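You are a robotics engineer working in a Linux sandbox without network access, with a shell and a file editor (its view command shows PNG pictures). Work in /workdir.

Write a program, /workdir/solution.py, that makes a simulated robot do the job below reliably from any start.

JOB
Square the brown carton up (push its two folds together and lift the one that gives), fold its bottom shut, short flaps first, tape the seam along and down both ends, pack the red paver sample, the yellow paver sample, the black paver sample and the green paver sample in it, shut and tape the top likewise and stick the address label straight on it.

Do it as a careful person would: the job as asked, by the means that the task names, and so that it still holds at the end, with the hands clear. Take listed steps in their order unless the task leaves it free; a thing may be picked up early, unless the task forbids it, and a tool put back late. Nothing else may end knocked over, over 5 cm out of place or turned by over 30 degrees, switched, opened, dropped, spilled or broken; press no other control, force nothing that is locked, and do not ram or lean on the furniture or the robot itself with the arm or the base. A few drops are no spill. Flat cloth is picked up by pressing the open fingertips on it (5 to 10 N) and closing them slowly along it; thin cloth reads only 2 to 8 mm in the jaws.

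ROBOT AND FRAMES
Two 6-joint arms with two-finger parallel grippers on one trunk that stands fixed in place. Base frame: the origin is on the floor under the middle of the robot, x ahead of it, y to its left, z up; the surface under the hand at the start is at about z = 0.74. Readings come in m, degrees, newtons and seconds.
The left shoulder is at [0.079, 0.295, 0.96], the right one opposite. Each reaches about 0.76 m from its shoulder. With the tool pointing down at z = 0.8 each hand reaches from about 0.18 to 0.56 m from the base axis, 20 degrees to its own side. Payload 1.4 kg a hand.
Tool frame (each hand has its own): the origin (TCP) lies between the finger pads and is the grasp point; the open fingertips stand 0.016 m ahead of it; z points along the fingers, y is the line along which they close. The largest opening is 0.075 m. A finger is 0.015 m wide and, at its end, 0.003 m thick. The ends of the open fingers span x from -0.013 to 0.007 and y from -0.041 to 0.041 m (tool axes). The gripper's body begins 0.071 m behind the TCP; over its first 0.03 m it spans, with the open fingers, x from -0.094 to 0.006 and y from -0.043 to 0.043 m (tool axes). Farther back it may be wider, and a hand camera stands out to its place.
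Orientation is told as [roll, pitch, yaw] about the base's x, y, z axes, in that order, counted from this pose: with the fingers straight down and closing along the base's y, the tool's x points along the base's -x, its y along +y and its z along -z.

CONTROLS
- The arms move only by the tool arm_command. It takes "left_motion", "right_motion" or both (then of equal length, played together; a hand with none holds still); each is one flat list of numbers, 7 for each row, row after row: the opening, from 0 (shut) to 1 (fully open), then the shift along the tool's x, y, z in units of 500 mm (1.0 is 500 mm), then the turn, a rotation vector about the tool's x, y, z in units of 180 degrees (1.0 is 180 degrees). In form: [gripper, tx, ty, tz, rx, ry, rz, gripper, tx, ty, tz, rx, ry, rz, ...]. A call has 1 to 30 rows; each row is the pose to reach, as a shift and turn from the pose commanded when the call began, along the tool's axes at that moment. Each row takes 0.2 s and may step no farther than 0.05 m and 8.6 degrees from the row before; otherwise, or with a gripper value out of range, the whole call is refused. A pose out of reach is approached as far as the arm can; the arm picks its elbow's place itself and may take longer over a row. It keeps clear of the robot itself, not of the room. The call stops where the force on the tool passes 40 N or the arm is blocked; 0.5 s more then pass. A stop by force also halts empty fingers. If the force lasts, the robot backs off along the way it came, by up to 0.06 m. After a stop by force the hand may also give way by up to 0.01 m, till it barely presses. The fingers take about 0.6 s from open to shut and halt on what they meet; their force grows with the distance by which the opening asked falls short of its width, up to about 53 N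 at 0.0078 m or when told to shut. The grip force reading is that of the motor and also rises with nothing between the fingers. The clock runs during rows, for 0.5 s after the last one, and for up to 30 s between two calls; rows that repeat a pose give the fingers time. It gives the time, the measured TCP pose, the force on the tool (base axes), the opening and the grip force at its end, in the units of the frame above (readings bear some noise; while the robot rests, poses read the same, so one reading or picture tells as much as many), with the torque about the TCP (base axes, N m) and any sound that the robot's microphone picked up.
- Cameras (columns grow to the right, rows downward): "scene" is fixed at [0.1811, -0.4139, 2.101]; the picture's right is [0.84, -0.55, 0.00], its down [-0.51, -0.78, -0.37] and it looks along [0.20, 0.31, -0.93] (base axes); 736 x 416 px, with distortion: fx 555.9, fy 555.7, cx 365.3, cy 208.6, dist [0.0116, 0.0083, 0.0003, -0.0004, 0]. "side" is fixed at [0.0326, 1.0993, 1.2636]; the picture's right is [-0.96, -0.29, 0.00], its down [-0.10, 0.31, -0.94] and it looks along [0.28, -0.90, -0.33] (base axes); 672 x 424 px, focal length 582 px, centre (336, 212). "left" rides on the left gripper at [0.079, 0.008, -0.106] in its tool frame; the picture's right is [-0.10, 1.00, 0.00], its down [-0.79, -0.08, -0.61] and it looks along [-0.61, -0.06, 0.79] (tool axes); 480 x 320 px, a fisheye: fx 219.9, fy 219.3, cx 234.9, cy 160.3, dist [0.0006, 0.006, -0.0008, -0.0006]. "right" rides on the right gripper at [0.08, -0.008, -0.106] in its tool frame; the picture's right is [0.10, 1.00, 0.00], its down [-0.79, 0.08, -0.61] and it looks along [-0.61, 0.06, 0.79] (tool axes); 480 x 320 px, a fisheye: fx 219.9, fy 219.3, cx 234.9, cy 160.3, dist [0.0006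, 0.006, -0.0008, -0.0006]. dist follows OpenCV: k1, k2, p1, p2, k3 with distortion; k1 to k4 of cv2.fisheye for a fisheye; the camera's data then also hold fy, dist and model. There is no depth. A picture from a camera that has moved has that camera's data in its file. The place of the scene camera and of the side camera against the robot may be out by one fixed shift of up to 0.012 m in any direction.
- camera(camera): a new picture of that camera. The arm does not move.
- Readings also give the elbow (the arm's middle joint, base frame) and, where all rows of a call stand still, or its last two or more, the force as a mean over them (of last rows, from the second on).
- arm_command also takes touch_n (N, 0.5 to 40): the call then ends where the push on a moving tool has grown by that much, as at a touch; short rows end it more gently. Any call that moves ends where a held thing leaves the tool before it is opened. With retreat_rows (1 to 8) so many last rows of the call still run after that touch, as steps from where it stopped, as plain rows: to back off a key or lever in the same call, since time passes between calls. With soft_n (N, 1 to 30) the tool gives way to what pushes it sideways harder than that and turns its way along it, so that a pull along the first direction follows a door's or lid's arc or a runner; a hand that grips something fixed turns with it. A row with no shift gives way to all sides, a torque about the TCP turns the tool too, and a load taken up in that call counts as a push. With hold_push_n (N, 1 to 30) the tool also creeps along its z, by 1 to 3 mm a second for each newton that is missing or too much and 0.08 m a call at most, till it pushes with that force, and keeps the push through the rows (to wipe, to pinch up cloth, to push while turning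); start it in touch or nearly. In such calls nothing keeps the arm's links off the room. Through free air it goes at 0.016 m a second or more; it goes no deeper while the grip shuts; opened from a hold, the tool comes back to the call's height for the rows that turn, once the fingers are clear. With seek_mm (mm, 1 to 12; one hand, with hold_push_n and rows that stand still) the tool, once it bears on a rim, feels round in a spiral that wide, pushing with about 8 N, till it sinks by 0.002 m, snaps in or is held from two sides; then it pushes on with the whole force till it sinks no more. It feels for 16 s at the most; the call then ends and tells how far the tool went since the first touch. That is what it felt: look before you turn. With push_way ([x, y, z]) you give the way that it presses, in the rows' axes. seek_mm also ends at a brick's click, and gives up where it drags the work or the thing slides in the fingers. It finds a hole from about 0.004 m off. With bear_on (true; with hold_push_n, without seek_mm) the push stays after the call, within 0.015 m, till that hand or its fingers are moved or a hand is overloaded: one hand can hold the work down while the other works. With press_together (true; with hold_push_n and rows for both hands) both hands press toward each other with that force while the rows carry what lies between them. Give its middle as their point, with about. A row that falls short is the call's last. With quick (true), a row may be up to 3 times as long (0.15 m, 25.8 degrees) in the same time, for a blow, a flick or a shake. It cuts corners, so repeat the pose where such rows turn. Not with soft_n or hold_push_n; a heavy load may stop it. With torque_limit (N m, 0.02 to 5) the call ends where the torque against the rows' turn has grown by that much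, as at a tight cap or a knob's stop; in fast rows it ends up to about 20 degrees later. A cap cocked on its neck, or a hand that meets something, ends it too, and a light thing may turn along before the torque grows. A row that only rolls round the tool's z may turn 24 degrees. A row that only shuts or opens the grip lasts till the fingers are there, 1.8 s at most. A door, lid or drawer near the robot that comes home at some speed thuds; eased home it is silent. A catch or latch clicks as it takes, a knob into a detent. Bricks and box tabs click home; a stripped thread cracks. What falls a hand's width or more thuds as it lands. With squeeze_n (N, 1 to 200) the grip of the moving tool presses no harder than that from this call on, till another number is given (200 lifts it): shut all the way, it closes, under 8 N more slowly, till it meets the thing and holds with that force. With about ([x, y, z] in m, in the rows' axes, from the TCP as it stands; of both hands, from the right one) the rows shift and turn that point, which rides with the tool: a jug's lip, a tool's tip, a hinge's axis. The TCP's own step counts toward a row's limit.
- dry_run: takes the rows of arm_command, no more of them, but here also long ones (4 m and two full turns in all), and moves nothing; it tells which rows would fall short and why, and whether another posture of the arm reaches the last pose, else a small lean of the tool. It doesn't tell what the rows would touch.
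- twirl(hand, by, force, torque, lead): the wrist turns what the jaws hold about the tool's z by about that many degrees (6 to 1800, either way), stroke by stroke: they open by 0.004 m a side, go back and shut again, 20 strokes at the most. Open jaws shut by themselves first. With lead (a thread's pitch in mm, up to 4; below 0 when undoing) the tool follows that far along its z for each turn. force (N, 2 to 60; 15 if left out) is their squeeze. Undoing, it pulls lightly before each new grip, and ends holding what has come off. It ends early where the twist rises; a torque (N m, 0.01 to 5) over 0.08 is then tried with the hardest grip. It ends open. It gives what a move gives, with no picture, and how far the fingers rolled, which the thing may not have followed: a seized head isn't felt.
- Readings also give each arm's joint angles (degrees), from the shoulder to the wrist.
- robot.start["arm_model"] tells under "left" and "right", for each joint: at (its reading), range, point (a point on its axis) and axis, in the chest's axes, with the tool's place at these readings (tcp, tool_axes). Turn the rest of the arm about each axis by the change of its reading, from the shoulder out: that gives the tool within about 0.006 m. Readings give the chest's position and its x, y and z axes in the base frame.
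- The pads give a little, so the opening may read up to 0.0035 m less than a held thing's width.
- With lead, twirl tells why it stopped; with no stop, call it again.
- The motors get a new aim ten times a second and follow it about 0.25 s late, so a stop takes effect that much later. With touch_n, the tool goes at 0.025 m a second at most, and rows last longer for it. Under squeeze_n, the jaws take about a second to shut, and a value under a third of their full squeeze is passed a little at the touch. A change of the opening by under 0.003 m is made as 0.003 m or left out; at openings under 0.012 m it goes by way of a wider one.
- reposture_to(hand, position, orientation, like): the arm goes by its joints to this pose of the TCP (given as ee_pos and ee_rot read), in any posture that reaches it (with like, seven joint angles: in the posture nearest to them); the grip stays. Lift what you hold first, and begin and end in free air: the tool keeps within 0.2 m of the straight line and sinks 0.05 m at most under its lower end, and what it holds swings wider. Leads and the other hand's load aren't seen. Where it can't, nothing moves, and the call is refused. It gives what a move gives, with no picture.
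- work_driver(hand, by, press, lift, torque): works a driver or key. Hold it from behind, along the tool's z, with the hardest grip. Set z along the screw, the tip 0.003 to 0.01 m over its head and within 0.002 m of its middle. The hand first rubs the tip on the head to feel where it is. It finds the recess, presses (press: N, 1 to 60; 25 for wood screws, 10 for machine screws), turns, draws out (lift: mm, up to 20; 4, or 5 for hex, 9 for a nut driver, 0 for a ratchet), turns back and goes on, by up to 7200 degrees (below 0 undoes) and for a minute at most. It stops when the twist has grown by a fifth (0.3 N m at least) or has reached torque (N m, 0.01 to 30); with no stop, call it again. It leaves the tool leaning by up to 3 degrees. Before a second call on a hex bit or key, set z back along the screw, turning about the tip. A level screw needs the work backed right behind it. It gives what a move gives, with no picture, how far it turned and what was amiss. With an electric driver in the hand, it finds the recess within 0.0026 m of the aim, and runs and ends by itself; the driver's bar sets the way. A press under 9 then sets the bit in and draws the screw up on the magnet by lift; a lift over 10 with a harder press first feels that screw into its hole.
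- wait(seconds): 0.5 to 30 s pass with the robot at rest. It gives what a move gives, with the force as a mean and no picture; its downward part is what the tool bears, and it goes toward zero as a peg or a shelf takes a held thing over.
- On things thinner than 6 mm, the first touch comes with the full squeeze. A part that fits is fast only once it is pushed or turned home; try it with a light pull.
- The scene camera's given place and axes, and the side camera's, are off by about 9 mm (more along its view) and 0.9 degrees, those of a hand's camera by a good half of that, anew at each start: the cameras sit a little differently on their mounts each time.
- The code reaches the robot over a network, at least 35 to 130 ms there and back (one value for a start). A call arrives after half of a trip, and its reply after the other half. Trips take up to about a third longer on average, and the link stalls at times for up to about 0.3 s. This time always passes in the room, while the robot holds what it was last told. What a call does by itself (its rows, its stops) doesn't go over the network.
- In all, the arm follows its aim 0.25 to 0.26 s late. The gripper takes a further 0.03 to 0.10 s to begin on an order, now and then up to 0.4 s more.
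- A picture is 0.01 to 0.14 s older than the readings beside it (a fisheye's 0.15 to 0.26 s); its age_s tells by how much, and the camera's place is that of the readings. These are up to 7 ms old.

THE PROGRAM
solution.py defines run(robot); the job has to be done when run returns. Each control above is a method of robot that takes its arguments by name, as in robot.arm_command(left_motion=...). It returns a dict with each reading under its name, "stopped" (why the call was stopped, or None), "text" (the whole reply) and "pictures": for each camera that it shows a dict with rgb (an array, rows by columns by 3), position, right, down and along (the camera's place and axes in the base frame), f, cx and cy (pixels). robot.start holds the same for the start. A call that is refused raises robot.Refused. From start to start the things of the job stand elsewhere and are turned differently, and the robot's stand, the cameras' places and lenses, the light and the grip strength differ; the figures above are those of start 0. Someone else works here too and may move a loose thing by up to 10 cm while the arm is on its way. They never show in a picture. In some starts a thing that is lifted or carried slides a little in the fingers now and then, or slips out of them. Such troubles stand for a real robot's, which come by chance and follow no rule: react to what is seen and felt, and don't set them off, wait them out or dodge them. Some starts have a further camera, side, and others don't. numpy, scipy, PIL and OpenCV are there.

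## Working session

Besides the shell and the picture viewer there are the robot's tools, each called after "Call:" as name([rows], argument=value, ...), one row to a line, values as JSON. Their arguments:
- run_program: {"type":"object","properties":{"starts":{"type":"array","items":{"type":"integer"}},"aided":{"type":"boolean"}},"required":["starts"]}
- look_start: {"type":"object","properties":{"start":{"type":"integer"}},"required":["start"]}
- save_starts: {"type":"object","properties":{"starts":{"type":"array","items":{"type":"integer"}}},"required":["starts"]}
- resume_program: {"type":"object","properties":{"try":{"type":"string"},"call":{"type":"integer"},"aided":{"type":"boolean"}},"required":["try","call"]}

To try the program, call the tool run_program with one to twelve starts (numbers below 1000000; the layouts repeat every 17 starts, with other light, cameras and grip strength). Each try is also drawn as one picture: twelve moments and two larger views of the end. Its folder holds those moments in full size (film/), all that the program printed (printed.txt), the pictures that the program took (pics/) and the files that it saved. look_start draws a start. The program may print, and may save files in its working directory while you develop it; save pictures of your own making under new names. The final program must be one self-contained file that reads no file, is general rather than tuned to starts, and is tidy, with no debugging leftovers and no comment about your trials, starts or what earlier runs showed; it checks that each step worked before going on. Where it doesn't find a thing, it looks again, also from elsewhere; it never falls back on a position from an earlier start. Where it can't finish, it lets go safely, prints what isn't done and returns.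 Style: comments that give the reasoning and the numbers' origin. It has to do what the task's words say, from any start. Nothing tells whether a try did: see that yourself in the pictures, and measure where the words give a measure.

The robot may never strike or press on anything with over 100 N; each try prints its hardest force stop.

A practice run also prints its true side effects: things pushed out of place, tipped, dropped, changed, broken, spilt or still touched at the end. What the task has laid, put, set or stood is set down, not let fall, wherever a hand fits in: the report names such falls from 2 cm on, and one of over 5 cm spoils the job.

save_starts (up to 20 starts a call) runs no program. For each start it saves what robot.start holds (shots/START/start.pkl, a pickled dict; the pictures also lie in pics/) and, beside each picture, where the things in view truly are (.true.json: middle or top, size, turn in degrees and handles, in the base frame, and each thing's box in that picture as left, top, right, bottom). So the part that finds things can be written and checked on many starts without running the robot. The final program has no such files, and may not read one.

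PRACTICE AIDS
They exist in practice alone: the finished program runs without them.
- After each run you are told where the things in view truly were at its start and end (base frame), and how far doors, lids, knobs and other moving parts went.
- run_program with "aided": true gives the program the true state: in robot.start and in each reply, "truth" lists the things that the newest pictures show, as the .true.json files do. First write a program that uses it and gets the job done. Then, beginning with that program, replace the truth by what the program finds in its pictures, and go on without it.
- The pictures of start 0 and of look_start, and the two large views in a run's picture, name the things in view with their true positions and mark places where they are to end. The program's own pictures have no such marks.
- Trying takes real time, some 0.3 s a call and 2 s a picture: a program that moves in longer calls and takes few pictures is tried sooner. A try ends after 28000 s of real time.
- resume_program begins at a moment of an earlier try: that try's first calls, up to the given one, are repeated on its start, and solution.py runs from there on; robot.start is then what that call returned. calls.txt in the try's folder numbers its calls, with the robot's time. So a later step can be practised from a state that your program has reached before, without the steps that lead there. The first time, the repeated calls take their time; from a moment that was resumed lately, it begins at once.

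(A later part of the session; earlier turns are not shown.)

```bash
cd /workdir; ls; ls dev; wc -l dev/*.py; cat dev/kin.py dev/cam.py dev/reg.py
```

```text
dev
pics
runs
shots
solution.py
start0
v
__pycache__
an_c.py
an_f.py
an_flap.py
an_g.py
an_gun.py
an_j.py
an_k.py
an_kp.py
an_lay.py
an_m.py
an_m2.py
an_o.py
an_p.py
an_r.py
an_tab.py
an_tape.py
an_tape2.py
an_turn.py
an_turn2.py
an_turn3.py
an_x.py
calib.py
calposes.py
cam.py
core.py
dbg.py
design.py
fake.py
flaps.py
kin.py
lib0.py
mont.py
plan.py
reg.py
s2.py
s3.py
s4.py
search.py
shape.py
t_top.py
x_stand.py
xh.py
   23 dev/an_c.py
   12 dev/an_f.py
   10 dev/an_flap.py
   36 dev/an_g.py
   20 dev/an_gun.py
   47 dev/an_j.py
   43 dev/an_k.py
   16 dev/an_kp.py
   32 dev/an_lay.py
   30 dev/an_m.py
    7 dev/an_m2.py
   11 dev/an_o.py
   23 dev/an_p.py
   15 dev/an_r.py
   13 dev/an_tab.py
   16 dev/an_tape.py
   10 dev/an_tape2.py
   22 dev/an_turn.py
   17 dev/an_turn2.py
   20 dev/an_turn3.py
   25 dev/an_x.py
   32 dev/calib.py
    3 dev/calposes.py
   81 dev/cam.py
  342 dev/core.py
   88 dev/dbg.py
   44 dev/design.py
   47 dev/fake.py
   32 dev/flaps.py
  153 dev/kin.py
   86 dev/lib0.py
   20 dev/mont.py
   73 dev/plan.py
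  111 dev/reg.py
   28 dev/s2.py
   18 dev/s3.py
    9 dev/s4.py
   33 dev/search.py
   50 dev/shape.py
   48 dev/t_top.py
   32 dev/x_stand.py
   29 dev/xh.py
 1807 total
import numpy as np
from scipy.spatial.transform import Rotation as Rot

X, Y, Z = np.eye(3)
DOWN = np.diag([-1.0, 1.0, -1.0])   # tool axes at roll = pitch = yaw = 0


def vec(*a):
    return np.array(a, float)


def unit(v):
    return np.asarray(v, float) / np.linalg.norm(v)


def rot(axis, deg):
    x, y, z = unit(axis)
    K = np.array([[0, -z, y], [z, 0, -x], [-y, x, 0]])
    a = np.radians(deg)
    return np.eye(3) + np.sin(a) * K + (1 - np.cos(a)) * K @ K


def spin(i, deg):
    """Turns about the i-th axis, for any number of angles."""
    a, j, k = np.radians(deg), (i + 1) % 3, (i + 2) % 3
    R = np.zeros(np.shape(a) + (3, 3))
    R[..., i, i], R[..., j, j], R[..., k, k], R[..., k, j], R[..., j, k] = 1, np.cos(a), np.cos(a), np.sin(a), -np.sin(a)
    return R


def rotvec(R):
    return Rot.from_matrix(R).as_rotvec()


def from_rotvec(w):
    return Rot.from_rotvec(w).as_matrix()


def rpy_to_R(rpy):
    return Rot.from_euler('xyz', rpy, degrees=True).as_matrix() @ DOWN


def R_to_rpy(R):
    return Rot.from_matrix(R @ DOWN).as_euler('xyz', degrees=True)


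def wrap(deg, period=360.0):
    return (deg + period / 2) % period - period / 2


class Pose:
    def __init__(self, p=(0, 0, 0), R=np.eye(3)):
        self.p, self.R = np.array(p, float), np.array(R, float)

    def __matmul__(self, o):
        if isinstance(o, Pose):
            return Pose(self.p + self.R @ o.p, self.R @ o.R)
        return np.asarray(o, float) @ self.R.T + self.p

    def inv(self):
        return Pose(-self.R.T @ self.p, self.R.T)

    def shifted(self, *d):
        return Pose(self.p + np.ravel(d), self.R)

    def along(self, *d):
        return Pose(self.p + self.R @ np.ravel(d), self.R)

    def turned(self, axis, deg, about=None):
        R = rot(axis, deg)
        c = self.p if about is None else np.asarray(about, float)
        return Pose(c + R @ (self.p - c), R @ self.R)

    def toward(self, o, t):
        return Pose(self.p + t * (o.p - self.p), from_rotvec(t * rotvec(o.R @ self.R.T)) @ self.R)

    def gap(self, o):
        return np.linalg.norm(o.p - self.p), np.degrees(np.linalg.norm(rotvec(o.R @ self.R.T)))

    def __repr__(self):
        return '(%.4f %.4f %.4f | %.1f %.1f %.1f)' % (*self.p, *R_to_rpy(self.R))


class Kinematics:
    """Closed-form model of one arm; the lengths are those of robot.start['arm_model']."""
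    SHOULDER, UPPER, FORE, FORE_UP, WRIST, HAND, HAND_X = 0.02, 0.264, 0.245, 0.06, 0.074, 0.1663, 0.044
    LOW = vec(-148, -88, 2, -88, 2, -118)
    HIGH = vec(173, 118, 175, 88, 178, 118)

    def __init__(self, side):
        self.s = -1.0 if side == 'left' else 1.0    # the left arm's readings are mirrored
        self.base = vec(0.06, -0.3 * self.s, 0.96)

    def chain(self, q):
        """For any number of postures: the tool's place and axes, and a point and the axis of every joint."""
        s, q = self.s, np.moveaxis(np.asarray(q, float), -1, 0)
        R1 = spin(2, s * q[0])
        R2 = R1 @ spin(1, q[1])
        R3 = R2 @ spin(1, q[2] - 90)
        R4 = R3 @ spin(1, q[3])
        R5 = R4 @ spin(2, -s * (q[4] - 90))
        R6 = R5 @ spin(0, s * q[5]) @ spin(1, 90.0)
        p2 = self.base + R1[..., 0] * self.SHOULDER
        p3 = p2 + R2[..., 2] * self.UPPER
        p4 = p3 + R3 @ vec(self.FORE, 0, self.FORE_UP)
        p5 = p4 + R4[..., 0] * self.WRIST
        points = np.stack([self.base + 0 * p2, p2, p3, p4, p5, p5], -2)
        axes = np.stack([s * R1[..., 2], R1[..., 1], R1[..., 1], R1[..., 1], -s * R4[..., 2], s * R5[..., 0]], -2)
        return p5 + R6 @ vec(self.HAND_X, 0, self.HAND), R6, points, axes

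    def frames(self, q):
        p, R, points, axes = self.chain(q)
        return Pose(p, R), points, axes

    def forward(self, q):
        return self.frames(q)[0]

    def jacobian(self, q):
        tool, points, axes = self.frames(q)
        return np.vstack([np.cross(axes, tool.p - points).T, axes.T])

    def inverse(self, T):
        """Joint angles (elbow up), or None where the wrist is out of reach; limits are not applied."""
        s = self.s
        w = T @ vec(-self.HAND_X, 0, -self.HAND) - self.base
        a1 = np.degrees(np.arctan2(w[1], w[0]))
        R1 = rot(Z, a1)
        z = R1.T @ T.R[:, 2]
        a5 = np.degrees(np.arcsin(np.clip(z[1], -1, 1)))
        pitch = np.degrees(np.arctan2(-z[2], z[0]))
        pitch = wrap(pitch - 45) + 45
        R5 = R1 @ rot(Y, pitch) @ rot(Z, a5)
        y = R5.T @ T.R[:, 1]
        a6 = np.degrees(np.arctan2(y[2], y[1]))
        r = np.hypot(w[0], w[1]) - self.SHOULDER - self.WRIST * np.cos(np.radians(pitch))
        h = w[2] + self.WRIST * np.sin(np.radians(pitch))
        fore = np.hypot(self.FORE, self.FORE_UP)
        d = np.hypot(r, h)
        c = (d * d - self.UPPER ** 2 - fore ** 2) / (2 * self.UPPER * fore)
        if abs(c) > 1:
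            return None
        bend = np.arccos(c)
        q2 = np.degrees(np.arctan2(r, h) - np.arctan2(fore * np.sin(bend), self.UPPER + fore * c))
        q3 = np.degrees(bend + np.arctan2(self.FORE_UP, self.FORE))
        return vec(s * a1, q2, q3, pitch + 90 - q2 - q3, 90 - s * a5, s * a6)

    def room(self, q):
        """Degrees to the nearest joint limit or to the stretched elbow, where the arm has no lift."""
        return np.minimum(np.minimum(q - self.LOW, self.HIGH - q).min(-1), q[..., 2] - 22)

    def margin(self, T):
        q = self.inverse(T)
        return -99.0 if q is None else self.room(q)
import cv2
from kin import *

TABLE = 0.74


class Picture:
    """A picture with its lens and its pose (x right, y down, z along the view)."""

    def __init__(self, d):
        self.rgb = np.asarray(d['rgb'])
        self.f = vec(d['f'], d.get('fy', d['f']))
        self.c = vec(d['cx'], d['cy'])
        self.fisheye = d.get('model') == 'fisheye'
        self.dist = np.asarray(d.get('dist', np.zeros(5)), float)
        axes = Rot.from_matrix(np.column_stack([d['right'], d['down'], d['along']])).as_matrix()
        self.pose = Pose(d['position'], axes)
        self.size = self.rgb.shape[1::-1]

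    def lens(self, P):
        """Pixels of points given in the camera's own frame."""
        x, y, z = P[..., 0], P[..., 1], P[..., 2]
        k = self.dist
        if self.fisheye:
            r = np.hypot(x, y) + 1e-12
            a = np.arctan2(r, z)
            a2 = a * a
            s = a * (1 + a2 * (k[0] + a2 * (k[1] + a2 * (k[2] + a2 * k[3])))) / r
            u, v = x * s, y * s
        else:
            z = np.maximum(z, 1e-3)
            x, y = x / z, y / z
            r2 = np.minimum(x * x + y * y, 1.5)
            s = 1 + r2 * (k[0] + r2 * (k[1] + r2 * k[4]))
            u = x * s + 2 * k[2] * x * y + k[3] * (r2 + 2 * x * x)
            v = y * s + k[2] * (r2 + 2 * y * y) + 2 * k[3] * x * y
        return np.stack([u, v], -1) * self.f + self.c

    def project(self, P, pose=None):
        pose = pose or self.pose
        return self.lens((np.asarray(P, float) - pose.p) @ pose.R)

    def local_rays(self, uv):
        uv = np.asarray(uv, float)
        want = (uv - self.c) / self.f
        n = want.copy()
        for _ in range(5):
            if self.fisheye:
                a = np.linalg.norm(n, axis=-1, keepdims=True) + 1e-12
                d = np.concatenate([n * np.sin(a) / a, np.cos(a)], -1)
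            else:
                d = np.concatenate([n, np.ones_like(n[..., :1])], -1)
            n = n + want - (self.lens(d) - self.c) / self.f
        return d / np.linalg.norm(d, axis=-1, keepdims=True)

    def on_level(self, uv, z, pose=None):
        pose = pose or self.pose
        d = self.local_rays(uv) @ pose.R.T
        return pose.p + d * ((z - pose.p[2]) / d[..., 2])[..., None]

    def sample(self, image, P, pose=None):
        uv = self.project(P, pose).astype(np.float32)
        return cv2.remap(image, uv[..., 0], uv[..., 1], cv2.INTER_LINEAR)


class Grid:
    """A map of the table: rows run along base x, columns along base y."""

    def __init__(self, step=0.002, x=(0.15, 0.90), y=(-0.80, 0.55)):
        self.step, self.origin = step, vec(x[0], y[0])
        self.xy = np.stack(np.meshgrid(np.arange(*x, step), np.arange(*y, step), indexing='ij'), -1)

    def points(self, z):
        return np.concatenate([self.xy, np.full(self.xy.shape[:2] + (1,), z)], -1)

    def world(self, rc, z):
        xy = self.origin + np.asarray(rc, float) * self.step
        return np.concatenate([xy, np.full(xy.shape[:-1] + (1,), z)], -1)

    def cell(self, P):
        return (np.asarray(P)[..., :2] - self.origin) / self.step
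from cam import *
from scipy.optimize import least_squares


def blur(a, s):
    return cv2.GaussianBlur(a, (0, 0), s)


def disc(r):
    return cv2.getStructuringElement(cv2.MORPH_ELLIPSE, (2 * r + 1, 2 * r + 1))


def erode(m, r):
    return cv2.erode(m.astype(np.uint8), disc(r)) > 0


def dilate(m, r):
    return cv2.dilate(m.astype(np.uint8), disc(r)) > 0


def log_colour(rgb):
    """Log brightness, green against magenta, and red against blue: a colour cast only shifts them."""
    L = np.log(rgb.astype(np.float32) + 6)
    return np.stack([L.mean(-1), L[..., 1] - (L[..., 0] + L[..., 2]) / 2, L[..., 0] - L[..., 2]], -1)


def table_mask(C):
    """Where a map shows the bare table: its green paint and the grey patches worn into it."""
    S = blur(C, 1.0)
    green = (S[..., 1] > 0.11) & (S[..., 0] > 3.9) & (np.abs(S[..., 2]) < 0.45)
    if green.sum() < 300:
        return green
    L, g, rb = np.median(S[green], 0)
    near = blur(green.astype(np.float32), 12) > 0.08
    ok = (np.abs(S[..., 0] - L) < 0.33) & (S[..., 1] > g - 0.27) & (S[..., 1] < g + 0.12) & (np.abs(S[..., 2] - rb - 0.04) < 0.17)
    ok = cv2.morphologyEx((ok & near).astype(np.uint8), cv2.MORPH_CLOSE, disc(2))
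    return erode(ok, 3)


def texture(picture, grid, pose=None):
    pose = pose or picture.pose
    P = grid.points(TABLE)
    C = log_colour(picture.sample(picture.rgb, P, pose))
    mask = table_mask(C)
    rise = pose.p[2] - TABLE
    if picture.fisheye:
        mask &= np.linalg.norm(P[..., :2] - pose.p[:2], axis=-1) < 1.6 * rise
    w = mask.astype(np.float32)
    F = []
    for k, fine, coarse in ((0, 0.9, 4.0), (1, 1.3, 7.0)):
        d = blur(C[..., k] * w, fine) / (blur(w, fine) + 1e-6) - blur(C[..., k] * w, coarse) / (blur(w, coarse) + 1e-6)
        s = d[mask].std() if mask.any() else 1.0
        F.append(np.clip(d / s, -3, 3) * w)
    return np.stack(F, -1), mask


def match_patches(F, mask, ref, half, reach, stride):
    """Cells of F and the cells of ref that look like them."""
    out = []
    n = half + reach
    ref = cv2.copyMakeBorder(ref, n, n, n, n, cv2.BORDER_CONSTANT)
    for r in range(half, F.shape[0] - half, stride):
        for c in range(half, F.shape[1] - half, stride):
            m = mask[r - half:r + half + 1, c - half:c + half + 1]
            if m.mean() < 0.5:
                continue
            t = F[r - half:r + half + 1, c - half:c + half + 1]
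            s = cv2.matchTemplate(ref[r:r + 2 * n + 1, c:c + 2 * n + 1], t, cv2.TM_CCORR)
            e = cv2.matchTemplate((ref[r:r + 2 * n + 1, c:c + 2 * n + 1] ** 2).sum(-1), m.astype(np.float32), cv2.TM_CCORR)
            s = s / np.sqrt((t * t).sum() * np.maximum(e, m.sum() * 0.8))
            i, j = np.unravel_index(s.argmax(), s.shape)
            if s[i, j] < 0.3 or not (0 < i < 2 * reach and 0 < j < 2 * reach):
                continue
            di = (s[i + 1, j] - s[i - 1, j]) / (4 * s[i, j] - 2 * s[i + 1, j] - 2 * s[i - 1, j])
            dj = (s[i, j + 1] - s[i, j - 1]) / (4 * s[i, j] - 2 * s[i, j + 1] - 2 * s[i, j - 1])
            mr, mc = np.argwhere(m).mean(0) - half
            out.append((r + mr, c + mc, r + mr + i + di - reach, c + mc + j + dj - reach, s[i, j]))
    return np.array(out).reshape(-1, 5)


def nudged(pose, x):
    return Pose(pose.p + x[:3], from_rotvec(x[3:6]) @ pose.R)


def locate(picture, ref, grid, guess=None, near=False):
    """True pose of a hand camera over the table map ref, and the pairs (pixel, table point) behind it."""
    guess = guess or picture.pose
    pose = guess
    for half, reach, stride, tol in ((12, 6, 12, 0.003), (12, 3, 10, 0.0018)) if near else ((16, 28, 14, 0.008), (12, 8, 12, 0.003)):
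        F, mask = texture(picture, grid, pose)
        m = match_patches(F, mask, ref, half, reach, stride)
        if len(m) < 8:
            return None
        uv = picture.project(grid.world(m[:, :2], TABLE), pose)
        P = grid.world(m[:, 2:4], TABLE)
        keep = np.ones(len(m), bool)
        if reach > 10:
            _, inl = cv2.estimateAffinePartial2D(m[:, :2].copy(), m[:, 2:4].copy(), ransacReprojThreshold=tol / grid.step)
            keep = inl.ravel() > 0
        rays = picture.local_rays(uv)

        def miss(x):
            T = nudged(guess, x)
            d = rays @ T.R.T
            return (T.p + d * ((TABLE - T.p[2]) / d[:, 2])[:, None] - P)[:, :2]
        x = np.r_[pose.p - guess.p, rotvec(pose.R @ guess.R.T)]
        x = least_squares(lambda x: np.r_[miss(x)[keep].ravel() / tol * 2, x[:3] / 0.03, x[3:] / 0.12], x, loss='cauchy', x_scale=0.01).x
        pose = nudged(guess, x)
        err = np.linalg.norm(miss(x), axis=1)
        keep = err < tol
    return pose, uv[keep], P[keep], len(m), np.median(err)
```

```bash
cd /workdir; cat dev/core.py
```

```text
import re
from reg import *

PARK = vec(-75, 5, 90, 70, 90, 0)
SURVEY = {'left': [[-45, 12, 124, 49, 53, 52], [1, 39, 83, 58, 50, 63], [9, -11, 144, 18, 77, 111], [38, 5, 118, 35, 115, 50], [27, 22, 91, 52, 109, 26], [19, 42, 51, 81, 119, 41], [26, 12, 130, -9, 110, -83], [13, 34, 70, 73, 65, -105], [4, 44, 67, 78, 55, -88]],
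          'right': [[-47, 17, 116, 41, 49, 42], [0, 7, 128, 36, 51, 86], [36, 19, 78, 82, 117, 49], [24, 25, 73, 62, 104, 33], [12, 33, 63, 71, 59, -37], [41, 0, 136, 21, 124, -109], [20, 0, 141, -2, 95, -107], [0, 35, 70, 71, 60, -112], [-20, 34, 81, 80, 75, -102]]}
FLEX = vec(0, 0.05, 0.05, 0.27, 0.1, 0.1)
PLAY = vec(0.16, 0.07, 0.07, 0.07, 0.07, 0.07)
DRAG = vec(0.35, 0.7, 0.8, 1.4, 1.2, 1.3)
STIFF = vec(80, 80, 80, 10, 10, 10)
MARKS = np.array([[3.5, -40.1, 15.1], [3.5, 40.1, 15.1], [3.3, -62.3, -70.8], [4.0, 63.4, -63.2]]) / 1000


class Failed(Exception):
    pass


def weight_torque(kin, q, masses):
    T, P, A = kin.frames(q)
    tau = np.zeros(6)
    for j, m, c in masses(T, P):
        d = c - P[:j + 1]
        tau[:j + 1] += 9.81 * m * (A[:j + 1, 1] * d[:, 0] - A[:j + 1, 0] * d[:, 1])
    return tau


def link_masses(T, P):
    return ((1, 1.2, (P[1] + P[2]) / 2), (2, 0.9, (P[2] + P[3]) / 2), (3, 0.45, (P[3] + P[4]) / 2),
            (4, 0.4, P[4]), (5, 0.7, T @ vec(-0.044, 0, -0.09)))


def pushing(T, force, point):
    T = Pose(T.p, T.R)
    T.bears = (-np.asarray(force, float), point)
    return T


def steps(a, b, v=0.2, w=35, least=1):
    d, ang = a.gap(b)
    fa, fb = getattr(a, 'bears', None), getattr(b, 'bears', None)
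    point = (fb or fa or (0, 0 * Z))[1]
    fa, fb = (f[0] if f else 0 * Z for f in (fa, fb))
    n = max(int(max(d / (v * 0.2), ang / (w * 0.2), np.linalg.norm(fb - fa) / 3)) + 1, least)
    return [pushing(a.toward(b, t), -fa - t * (fb - fa), point) for t in np.arange(1, n + 1) / n]


def through(start, poses, v=0.2, w=35):
    out = []
    for T in poses:
        out += steps(out[-1] if out else start, T, v, w)
    return out


class Arm:
    def __init__(self, side, reading):
        self.side, self.kin = side, Kinematics(side)
        self.offset, self.base, self.mount = np.zeros(6), Pose(), None
        self.opening = 1.0
        self.load, self.carried = (0.0, 0 * Z), np.zeros((0, 4))
        self.bias, self.lead = np.zeros(6), np.zeros(6)
        self.read(reading)
        self.cmd = self.motor
        self.goal = self.at

    def read(self, r):
        s = self.side
        if s + '_ee_pos' in r:
            self.motor = Pose(r[s + '_ee_pos'], rpy_to_R(r[s + '_ee_rot']))
            q = self.kin.inverse(self.motor)
            rough = np.array(r[s + '_joint angles'])[[0, 1, 3, 4, 5, 6]]
            self.q = rough if q is None or np.abs(q - rough).max() > 0.3 else (q + rough) / 2
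            self.force, self.torque = np.array(r[s + '_ft_force']), np.array(r[s + '_ft_torque'])
            self.width, self.squeeze = r[s + '_grip_width'], r[s + '_grasp_force']

    def load_torque(self, q, push=None):
        T, P, A = self.kin.frames(q)
        tau = np.zeros(6)
        for force, point in ((-9.81 * self.load[0] * Z, self.load[1]), push or (0 * Z, 0 * Z)):
            tau += (np.cross(T @ point - P, force) * A).sum(1)
        return tau

    def bend(self, q):
        return self.offset + FLEX * (weight_torque(self.kin, q, link_masses) + self.load_torque(q))

    def pose_of(self, q):
        return self.base @ self.kin.forward(q + self.bend(q))

    @property
    def at(self):
        return self.pose_of(self.q)

    def joints_for(self, T):
        q = self.kin.inverse(self.base.inv() @ T)
        return None if q is None else q - self.bend(q)

    def margin(self, T):
        q = self.kin.inverse(self.base.inv() @ T)
        if q is None:
            return -99.0
        q = q - self.offset
        return min((q - self.kin.LOW).min(), (self.kin.HIGH - q).min(), q[2] - 22)

    def line(self, *poses, v=0.2, w=35):
        return through(self.goal, poses, v, w)

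    def swing(self, T, v=0.2, w=35, start=None):
        q0, q1 = self.joints_for(start or self.goal), self.joints_for(T)
        if q1 is None:
            raise Failed('the %s hand cannot reach %s' % (self.side, T))
        P = [self.pose_of(q0 + (q1 - q0) * t) for t in np.linspace(0, 1, 9)]
        d, ang = np.max([a.gap(b) for a, b in zip(P, P[1:])], 0) * 8
        n = int(max(d / (v * 0.2), ang / (w * 0.2))) + 1
        return [self.pose_of(q0 + (q1 - q0) * (i + 1) / n) for i in range(n)]

    def motor_rows(self, path, rest):
        """Poses to command so that the hand truly follows the path."""
        last = self.joints_for(self.goal)
        rows = []
        for T in path + [path[-1]] * rest:
            q = self.joints_for(T)
            if q is None:
                raise Failed('the %s hand cannot reach %s' % (self.side, T))
            if last is not None:
                self.lead = np.clip(self.lead + 3 * (q - last), -DRAG, DRAG)
            if rest and len(rows) == len(path) + rest - 1:
                self.lead = np.zeros(6)
            last = q
            q = q + self.lead + self.bias - np.degrees(self.load_torque(q, getattr(T, 'bears', None)) / STIFF)
            q = np.clip(q, np.maximum(self.kin.LOW + 0.3, [-999, -999, 17, -999, -999, -999]), self.kin.HIGH - 0.3)
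            rows.append(self.kin.forward(q))
        return rows


class Rig:
    def __init__(self, robot):
        self.robot = robot
        self.left, self.right = Arm('left', robot.start), Arm('right', robot.start)
        self.arms = (self.left, self.right)
        self.scene_pose = None
        self.heard = ''

    def call(self, name, **kw):
        r = getattr(self.robot, name)(**kw)
        self.heard += str(r.get('heard') or '')
        for a in self.arms:
            a.read(r)
        return r

    def send(self, rows, **kw):
        """Play motor poses, 30 rows a call; the reason if the robot stopped them."""
        while True:
            fine = {a: [a.cmd] for a in rows}
            for row in zip(*rows.values()):
                d, ang = np.max([p[-1].gap(T) for p, T in zip(fine.values(), row)], 0)
                k = int(max(d / 0.048, ang / 8.3)) + 1
                for p, T in zip(fine.values(), row):
                    p += [p[-1].toward(T, j / k) for j in range(1, k + 1)]
            total = len(p) - 1
            size = -(-total // -(-total // 30))
            motion = {}
            for a, p in fine.items():
                D = [a.cmd.inv() @ T for T in p[1:size + 1]]
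                motion[a.side + '_motion'] = [float(x) for T in D for x in (a.opening, *(T.p / 0.5), *(rotvec(T.R) / np.pi))]
            stop = self.call('arm_command', **motion, **kw)['stopped']
            if not stop:
                for a, p in fine.items():
                    a.cmd = p[size]
                if size == total:
                    return None
                rows = {a: p[size + 1:] for a, p in fine.items()}
                continue
            # Any stop sets the commands of both hands to where the hands are.
            row = re.search(r'row (\d+)', stop)
            row = min(int(row.group(1)), size) if row else size
            idle = {a: a.cmd for a in self.arms if a not in rows}
            for a in self.arms:
                a.cmd = a.motor
            if 'left the tool' in stop:     # a flap leaves the fingers often; grips are checked by their width
                rows = {a: p[row:] for a, p in fine.items()}
                rows.update({a: [T] * (total + 1 - row) for a, T in idle.items()})
                continue
            for a, p in fine.items():
                if "row's line" in stop:
                    line = [S.toward(T, t) for S, T in zip(p, p[1:row + 1]) for t in np.linspace(0, 1, 11)]
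                    a.cmd = min(line, key=lambda T: np.linalg.norm(T.p - a.motor.p))
                a.goal, a.lead = a.at, np.zeros(6)
            for a, T in idle.items():
                if "row's line" in stop and T.gap(a.cmd)[0] > 0.008:
                    self.send({a: [T] * 2})
                else:
                    a.goal = a.at
            return stop

    def move(self, paths, rest=2, **kw):
        n = max(len(p) for p in paths.values())
        stop = self.send({a: a.motor_rows(list(p) + [p[-1]] * (n - len(p)), rest) for a, p in paths.items()}, **kw)
        if not stop:
            for a, p in paths.items():
                a.goal = p[-1]
        return stop

    def go(self, arm, *poses, v=0.2, w=35, **kw):
        return self.move({arm: arm.line(*poses, v=v, w=w)}, **kw)

    def both(self, *pairs, v=0.2, w=35, **kw):
        """Both hands pass their poses, given as (left, right), at the same moments."""
        paths = {a: [a.goal] for a in self.arms}
        for pair in pairs:
            n = max(len(steps(p[-1], T, v, w)) for p, T in zip(paths.values(), pair))
            for p, T in zip(paths.values(), pair):
                p += steps(p[-1], T, v, w, n)
        return self.move({a: p[1:] for a, p in paths.items()}, **kw)

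    def jump(self, arm, T, **kw):
        return self.move({arm: arm.swing(T)}, **kw)

    def grip(self, arm, opening, rows=3, **kw):
        arm.opening = opening
        return self.move({arm: [arm.goal] * rows}, rest=0, **kw)

    def trim(self, *arms, tol=0.0015, tries=2):
        """Take out what friction and load left between the goal and the hand (free air only)."""
        for _ in range(tries):
            off = [a for a in arms if a.at.gap(a.goal)[0] > tol or a.at.gap(a.goal)[1] > 1.0]
            if not off:
                return
            for a in off:
                e = a.joints_for(a.goal) - a.q
                a.lead = np.clip(4 * e, -DRAG, DRAG)
                a.bias += e - np.clip(e, -DRAG, DRAG)
            self.move({a: [a.goal] * 2 for a in off})

    def resync(self, arm):
        T = arm.kin.forward(arm.joints_for(arm.goal) - np.degrees(arm.load_torque(arm.q) / STIFF))
        self.call('reposture_to', hand=arm.side, position=[float(x) for x in T.p], orientation=[float(x) for x in R_to_rpy(T.R)])
        arm.cmd, arm.bias, arm.lead = T, np.zeros(6), np.zeros(6)

    def look(self, camera):
        p = Picture(self.call('camera', camera=camera)['pictures'][camera])
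        for a in self.arms:
            if a.side == camera:
                p.q, p.lag = a.q, np.tanh((a.q - a.kin.inverse(a.cmd)) / 0.3)
                if a.mount is None:
                    a.mount = a.motor.inv() @ p.pose
                p.pose = a.pose_of(a.q + PLAY * p.lag) @ a.mount
        if camera == 'scene' and self.scene_pose:
            p.pose = self.scene_pose
        return p

    def park(self, *arms):
        self.move({a: a.swing(a.pose_of(PARK)) for a in arms or self.arms})


def finger_marks(pictures):
    """Pixels of the two fingertips and the fingers' two outer corners; the hand stays put in its own pictures."""
    g = np.percentile(np.array([p.rgb.max(-1) for p in pictures], np.float32), 85, axis=0)
    g = cv2.resize(g.astype(np.float32), None, fx=4, fy=4, interpolation=cv2.INTER_CUBIC)
    dark, light = np.median(g[1080:1200, 760:1160]), np.median(g[200:400, 500:1400])
    n, lab = cv2.connectedComponents((g < 0.55 * dark + 0.45 * light).astype(np.uint8))
    hand = lab == np.bincount(lab[1080:1200, 760:1160].ravel(), minlength=n)[1:].argmax() + 1
    v, u = np.nonzero(hand[:1100])
    marks = []
    for side, dv, du in ((-1, 1, 0), (1, 1, 0), (-1, 0, 1), (1, 0, 1)):
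        half = (u - 940) * side > 0
        s = (-dv * v + du * side * u)[half]
        top = s > s.max() - 4
        marks.append((u[half][top].mean(), v[half][top].mean()))
    return (np.array(marks) + 0.5) / 4 - 0.5


def level_hit(T, rays, z=TABLE):
    d = rays @ T.R.T
    return (T.p + d * ((z - T.p[2]) / d[:, 2])[:, None])[:, :2]


def calibrate(rig, scene, shots):
    """Fit the scene camera's pose and each arm's joint zeros, base and camera mount to the pictures."""
    grid = Grid()
    ref = texture(scene, grid)[0]
    given = scene.pose
    mounts = {a: a.mount for a in rig.arms}
    marks = {a: shots[a][0].local_rays(finger_marks(shots[a])) for a in rig.arms}
    spread = np.r_[[0.009] * 3, [0.012] * 3, np.tile(np.r_[0.008, 0.015, 0.015, [0.04] * 3, [0.006] * 3, [0.008] * 3, 0.012, 0.012, 0.006, 0.004, 0.006], 2)]

    def apply(z):
        x = z * spread
        for a, y in zip(rig.arms, (x[6:23], x[23:])):
            a.offset, a.mount = np.degrees(y[:6]), nudged(mounts[a], y[6:12])
            a.base = Pose().turned(X, np.degrees(y[15]), a.kin.base).turned(Y, np.degrees(y[16]) - 0.5, a.kin.base).shifted(y[12:15])
        return nudged(given, x[:6])

    def camera_pose(a, p):
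        return a.pose_of(p.q + PLAY * p.lag) @ a.mount

    def misses(z):
        S = apply(z)
        return [level_hit(camera_pose(a, p), rays) - level_hit(S, seen) for a, p, rays, seen in pairs]

    def residual(z):
        out = [m.ravel() / 0.006 for m in misses(z)]
        for a in rig.arms:
            d = a.mount.inv() @ (MARKS if a is rig.right else MARKS[[1, 0, 3, 2]] * [1, -1, 1])
            out.append((d / np.linalg.norm(d, axis=1)[:, None] - marks[a]).ravel() / 0.002)
        return np.concatenate(out + [z])

    z = np.zeros(len(spread))
    for final in (False, True):
        scene.pose = apply(z)
        ref = texture(scene, grid)[0]
        pairs = []
        for a in rig.arms:
            for p in shots[a]:
                found = locate(p, ref, grid, camera_pose(a, p), final)
                if found and len(found[1]) >= 20:
                    pick = np.random.default_rng(0).permutation(len(found[1]))[:60]
                    pairs.append((a, p, p.local_rays(found[1][pick]), scene.local_rays(scene.project(found[2][pick]))))
        for _ in range(3):
            z = least_squares(residual, z, max_nfev=4, loss='soft_l1', f_scale=2.0).x
            rms = np.array([np.sqrt((m ** 2).mean()) for m in misses(z)])
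            if rms.max() < 0.003:
                break
            pairs.pop(rms.argmax())
    rig.scene_pose = scene.pose = apply(z)
    for a in rig.arms:
        a.goal = a.pose_of(a.kin.inverse(a.cmd))
        for p in shots[a]:
            p.pose = camera_pose(a, p)
    return [sum(p[0] is a for p in pairs) for a in rig.arms], rms


def survey(rig):
    rig.park()
    for a in rig.arms:
        rig.resync(a)
    scene = rig.look('scene')
    shots = {a: [] for a in rig.arms}
    for i in range(9):
        rig.move({a: a.swing(a.pose_of(vec(*SURVEY[a.side][i]))) for a in rig.arms})
        for a in rig.arms:
            shots[a].append(rig.look(a.side))
    rig.park()
    return scene, shots, calibrate(rig, scene, shots)
```

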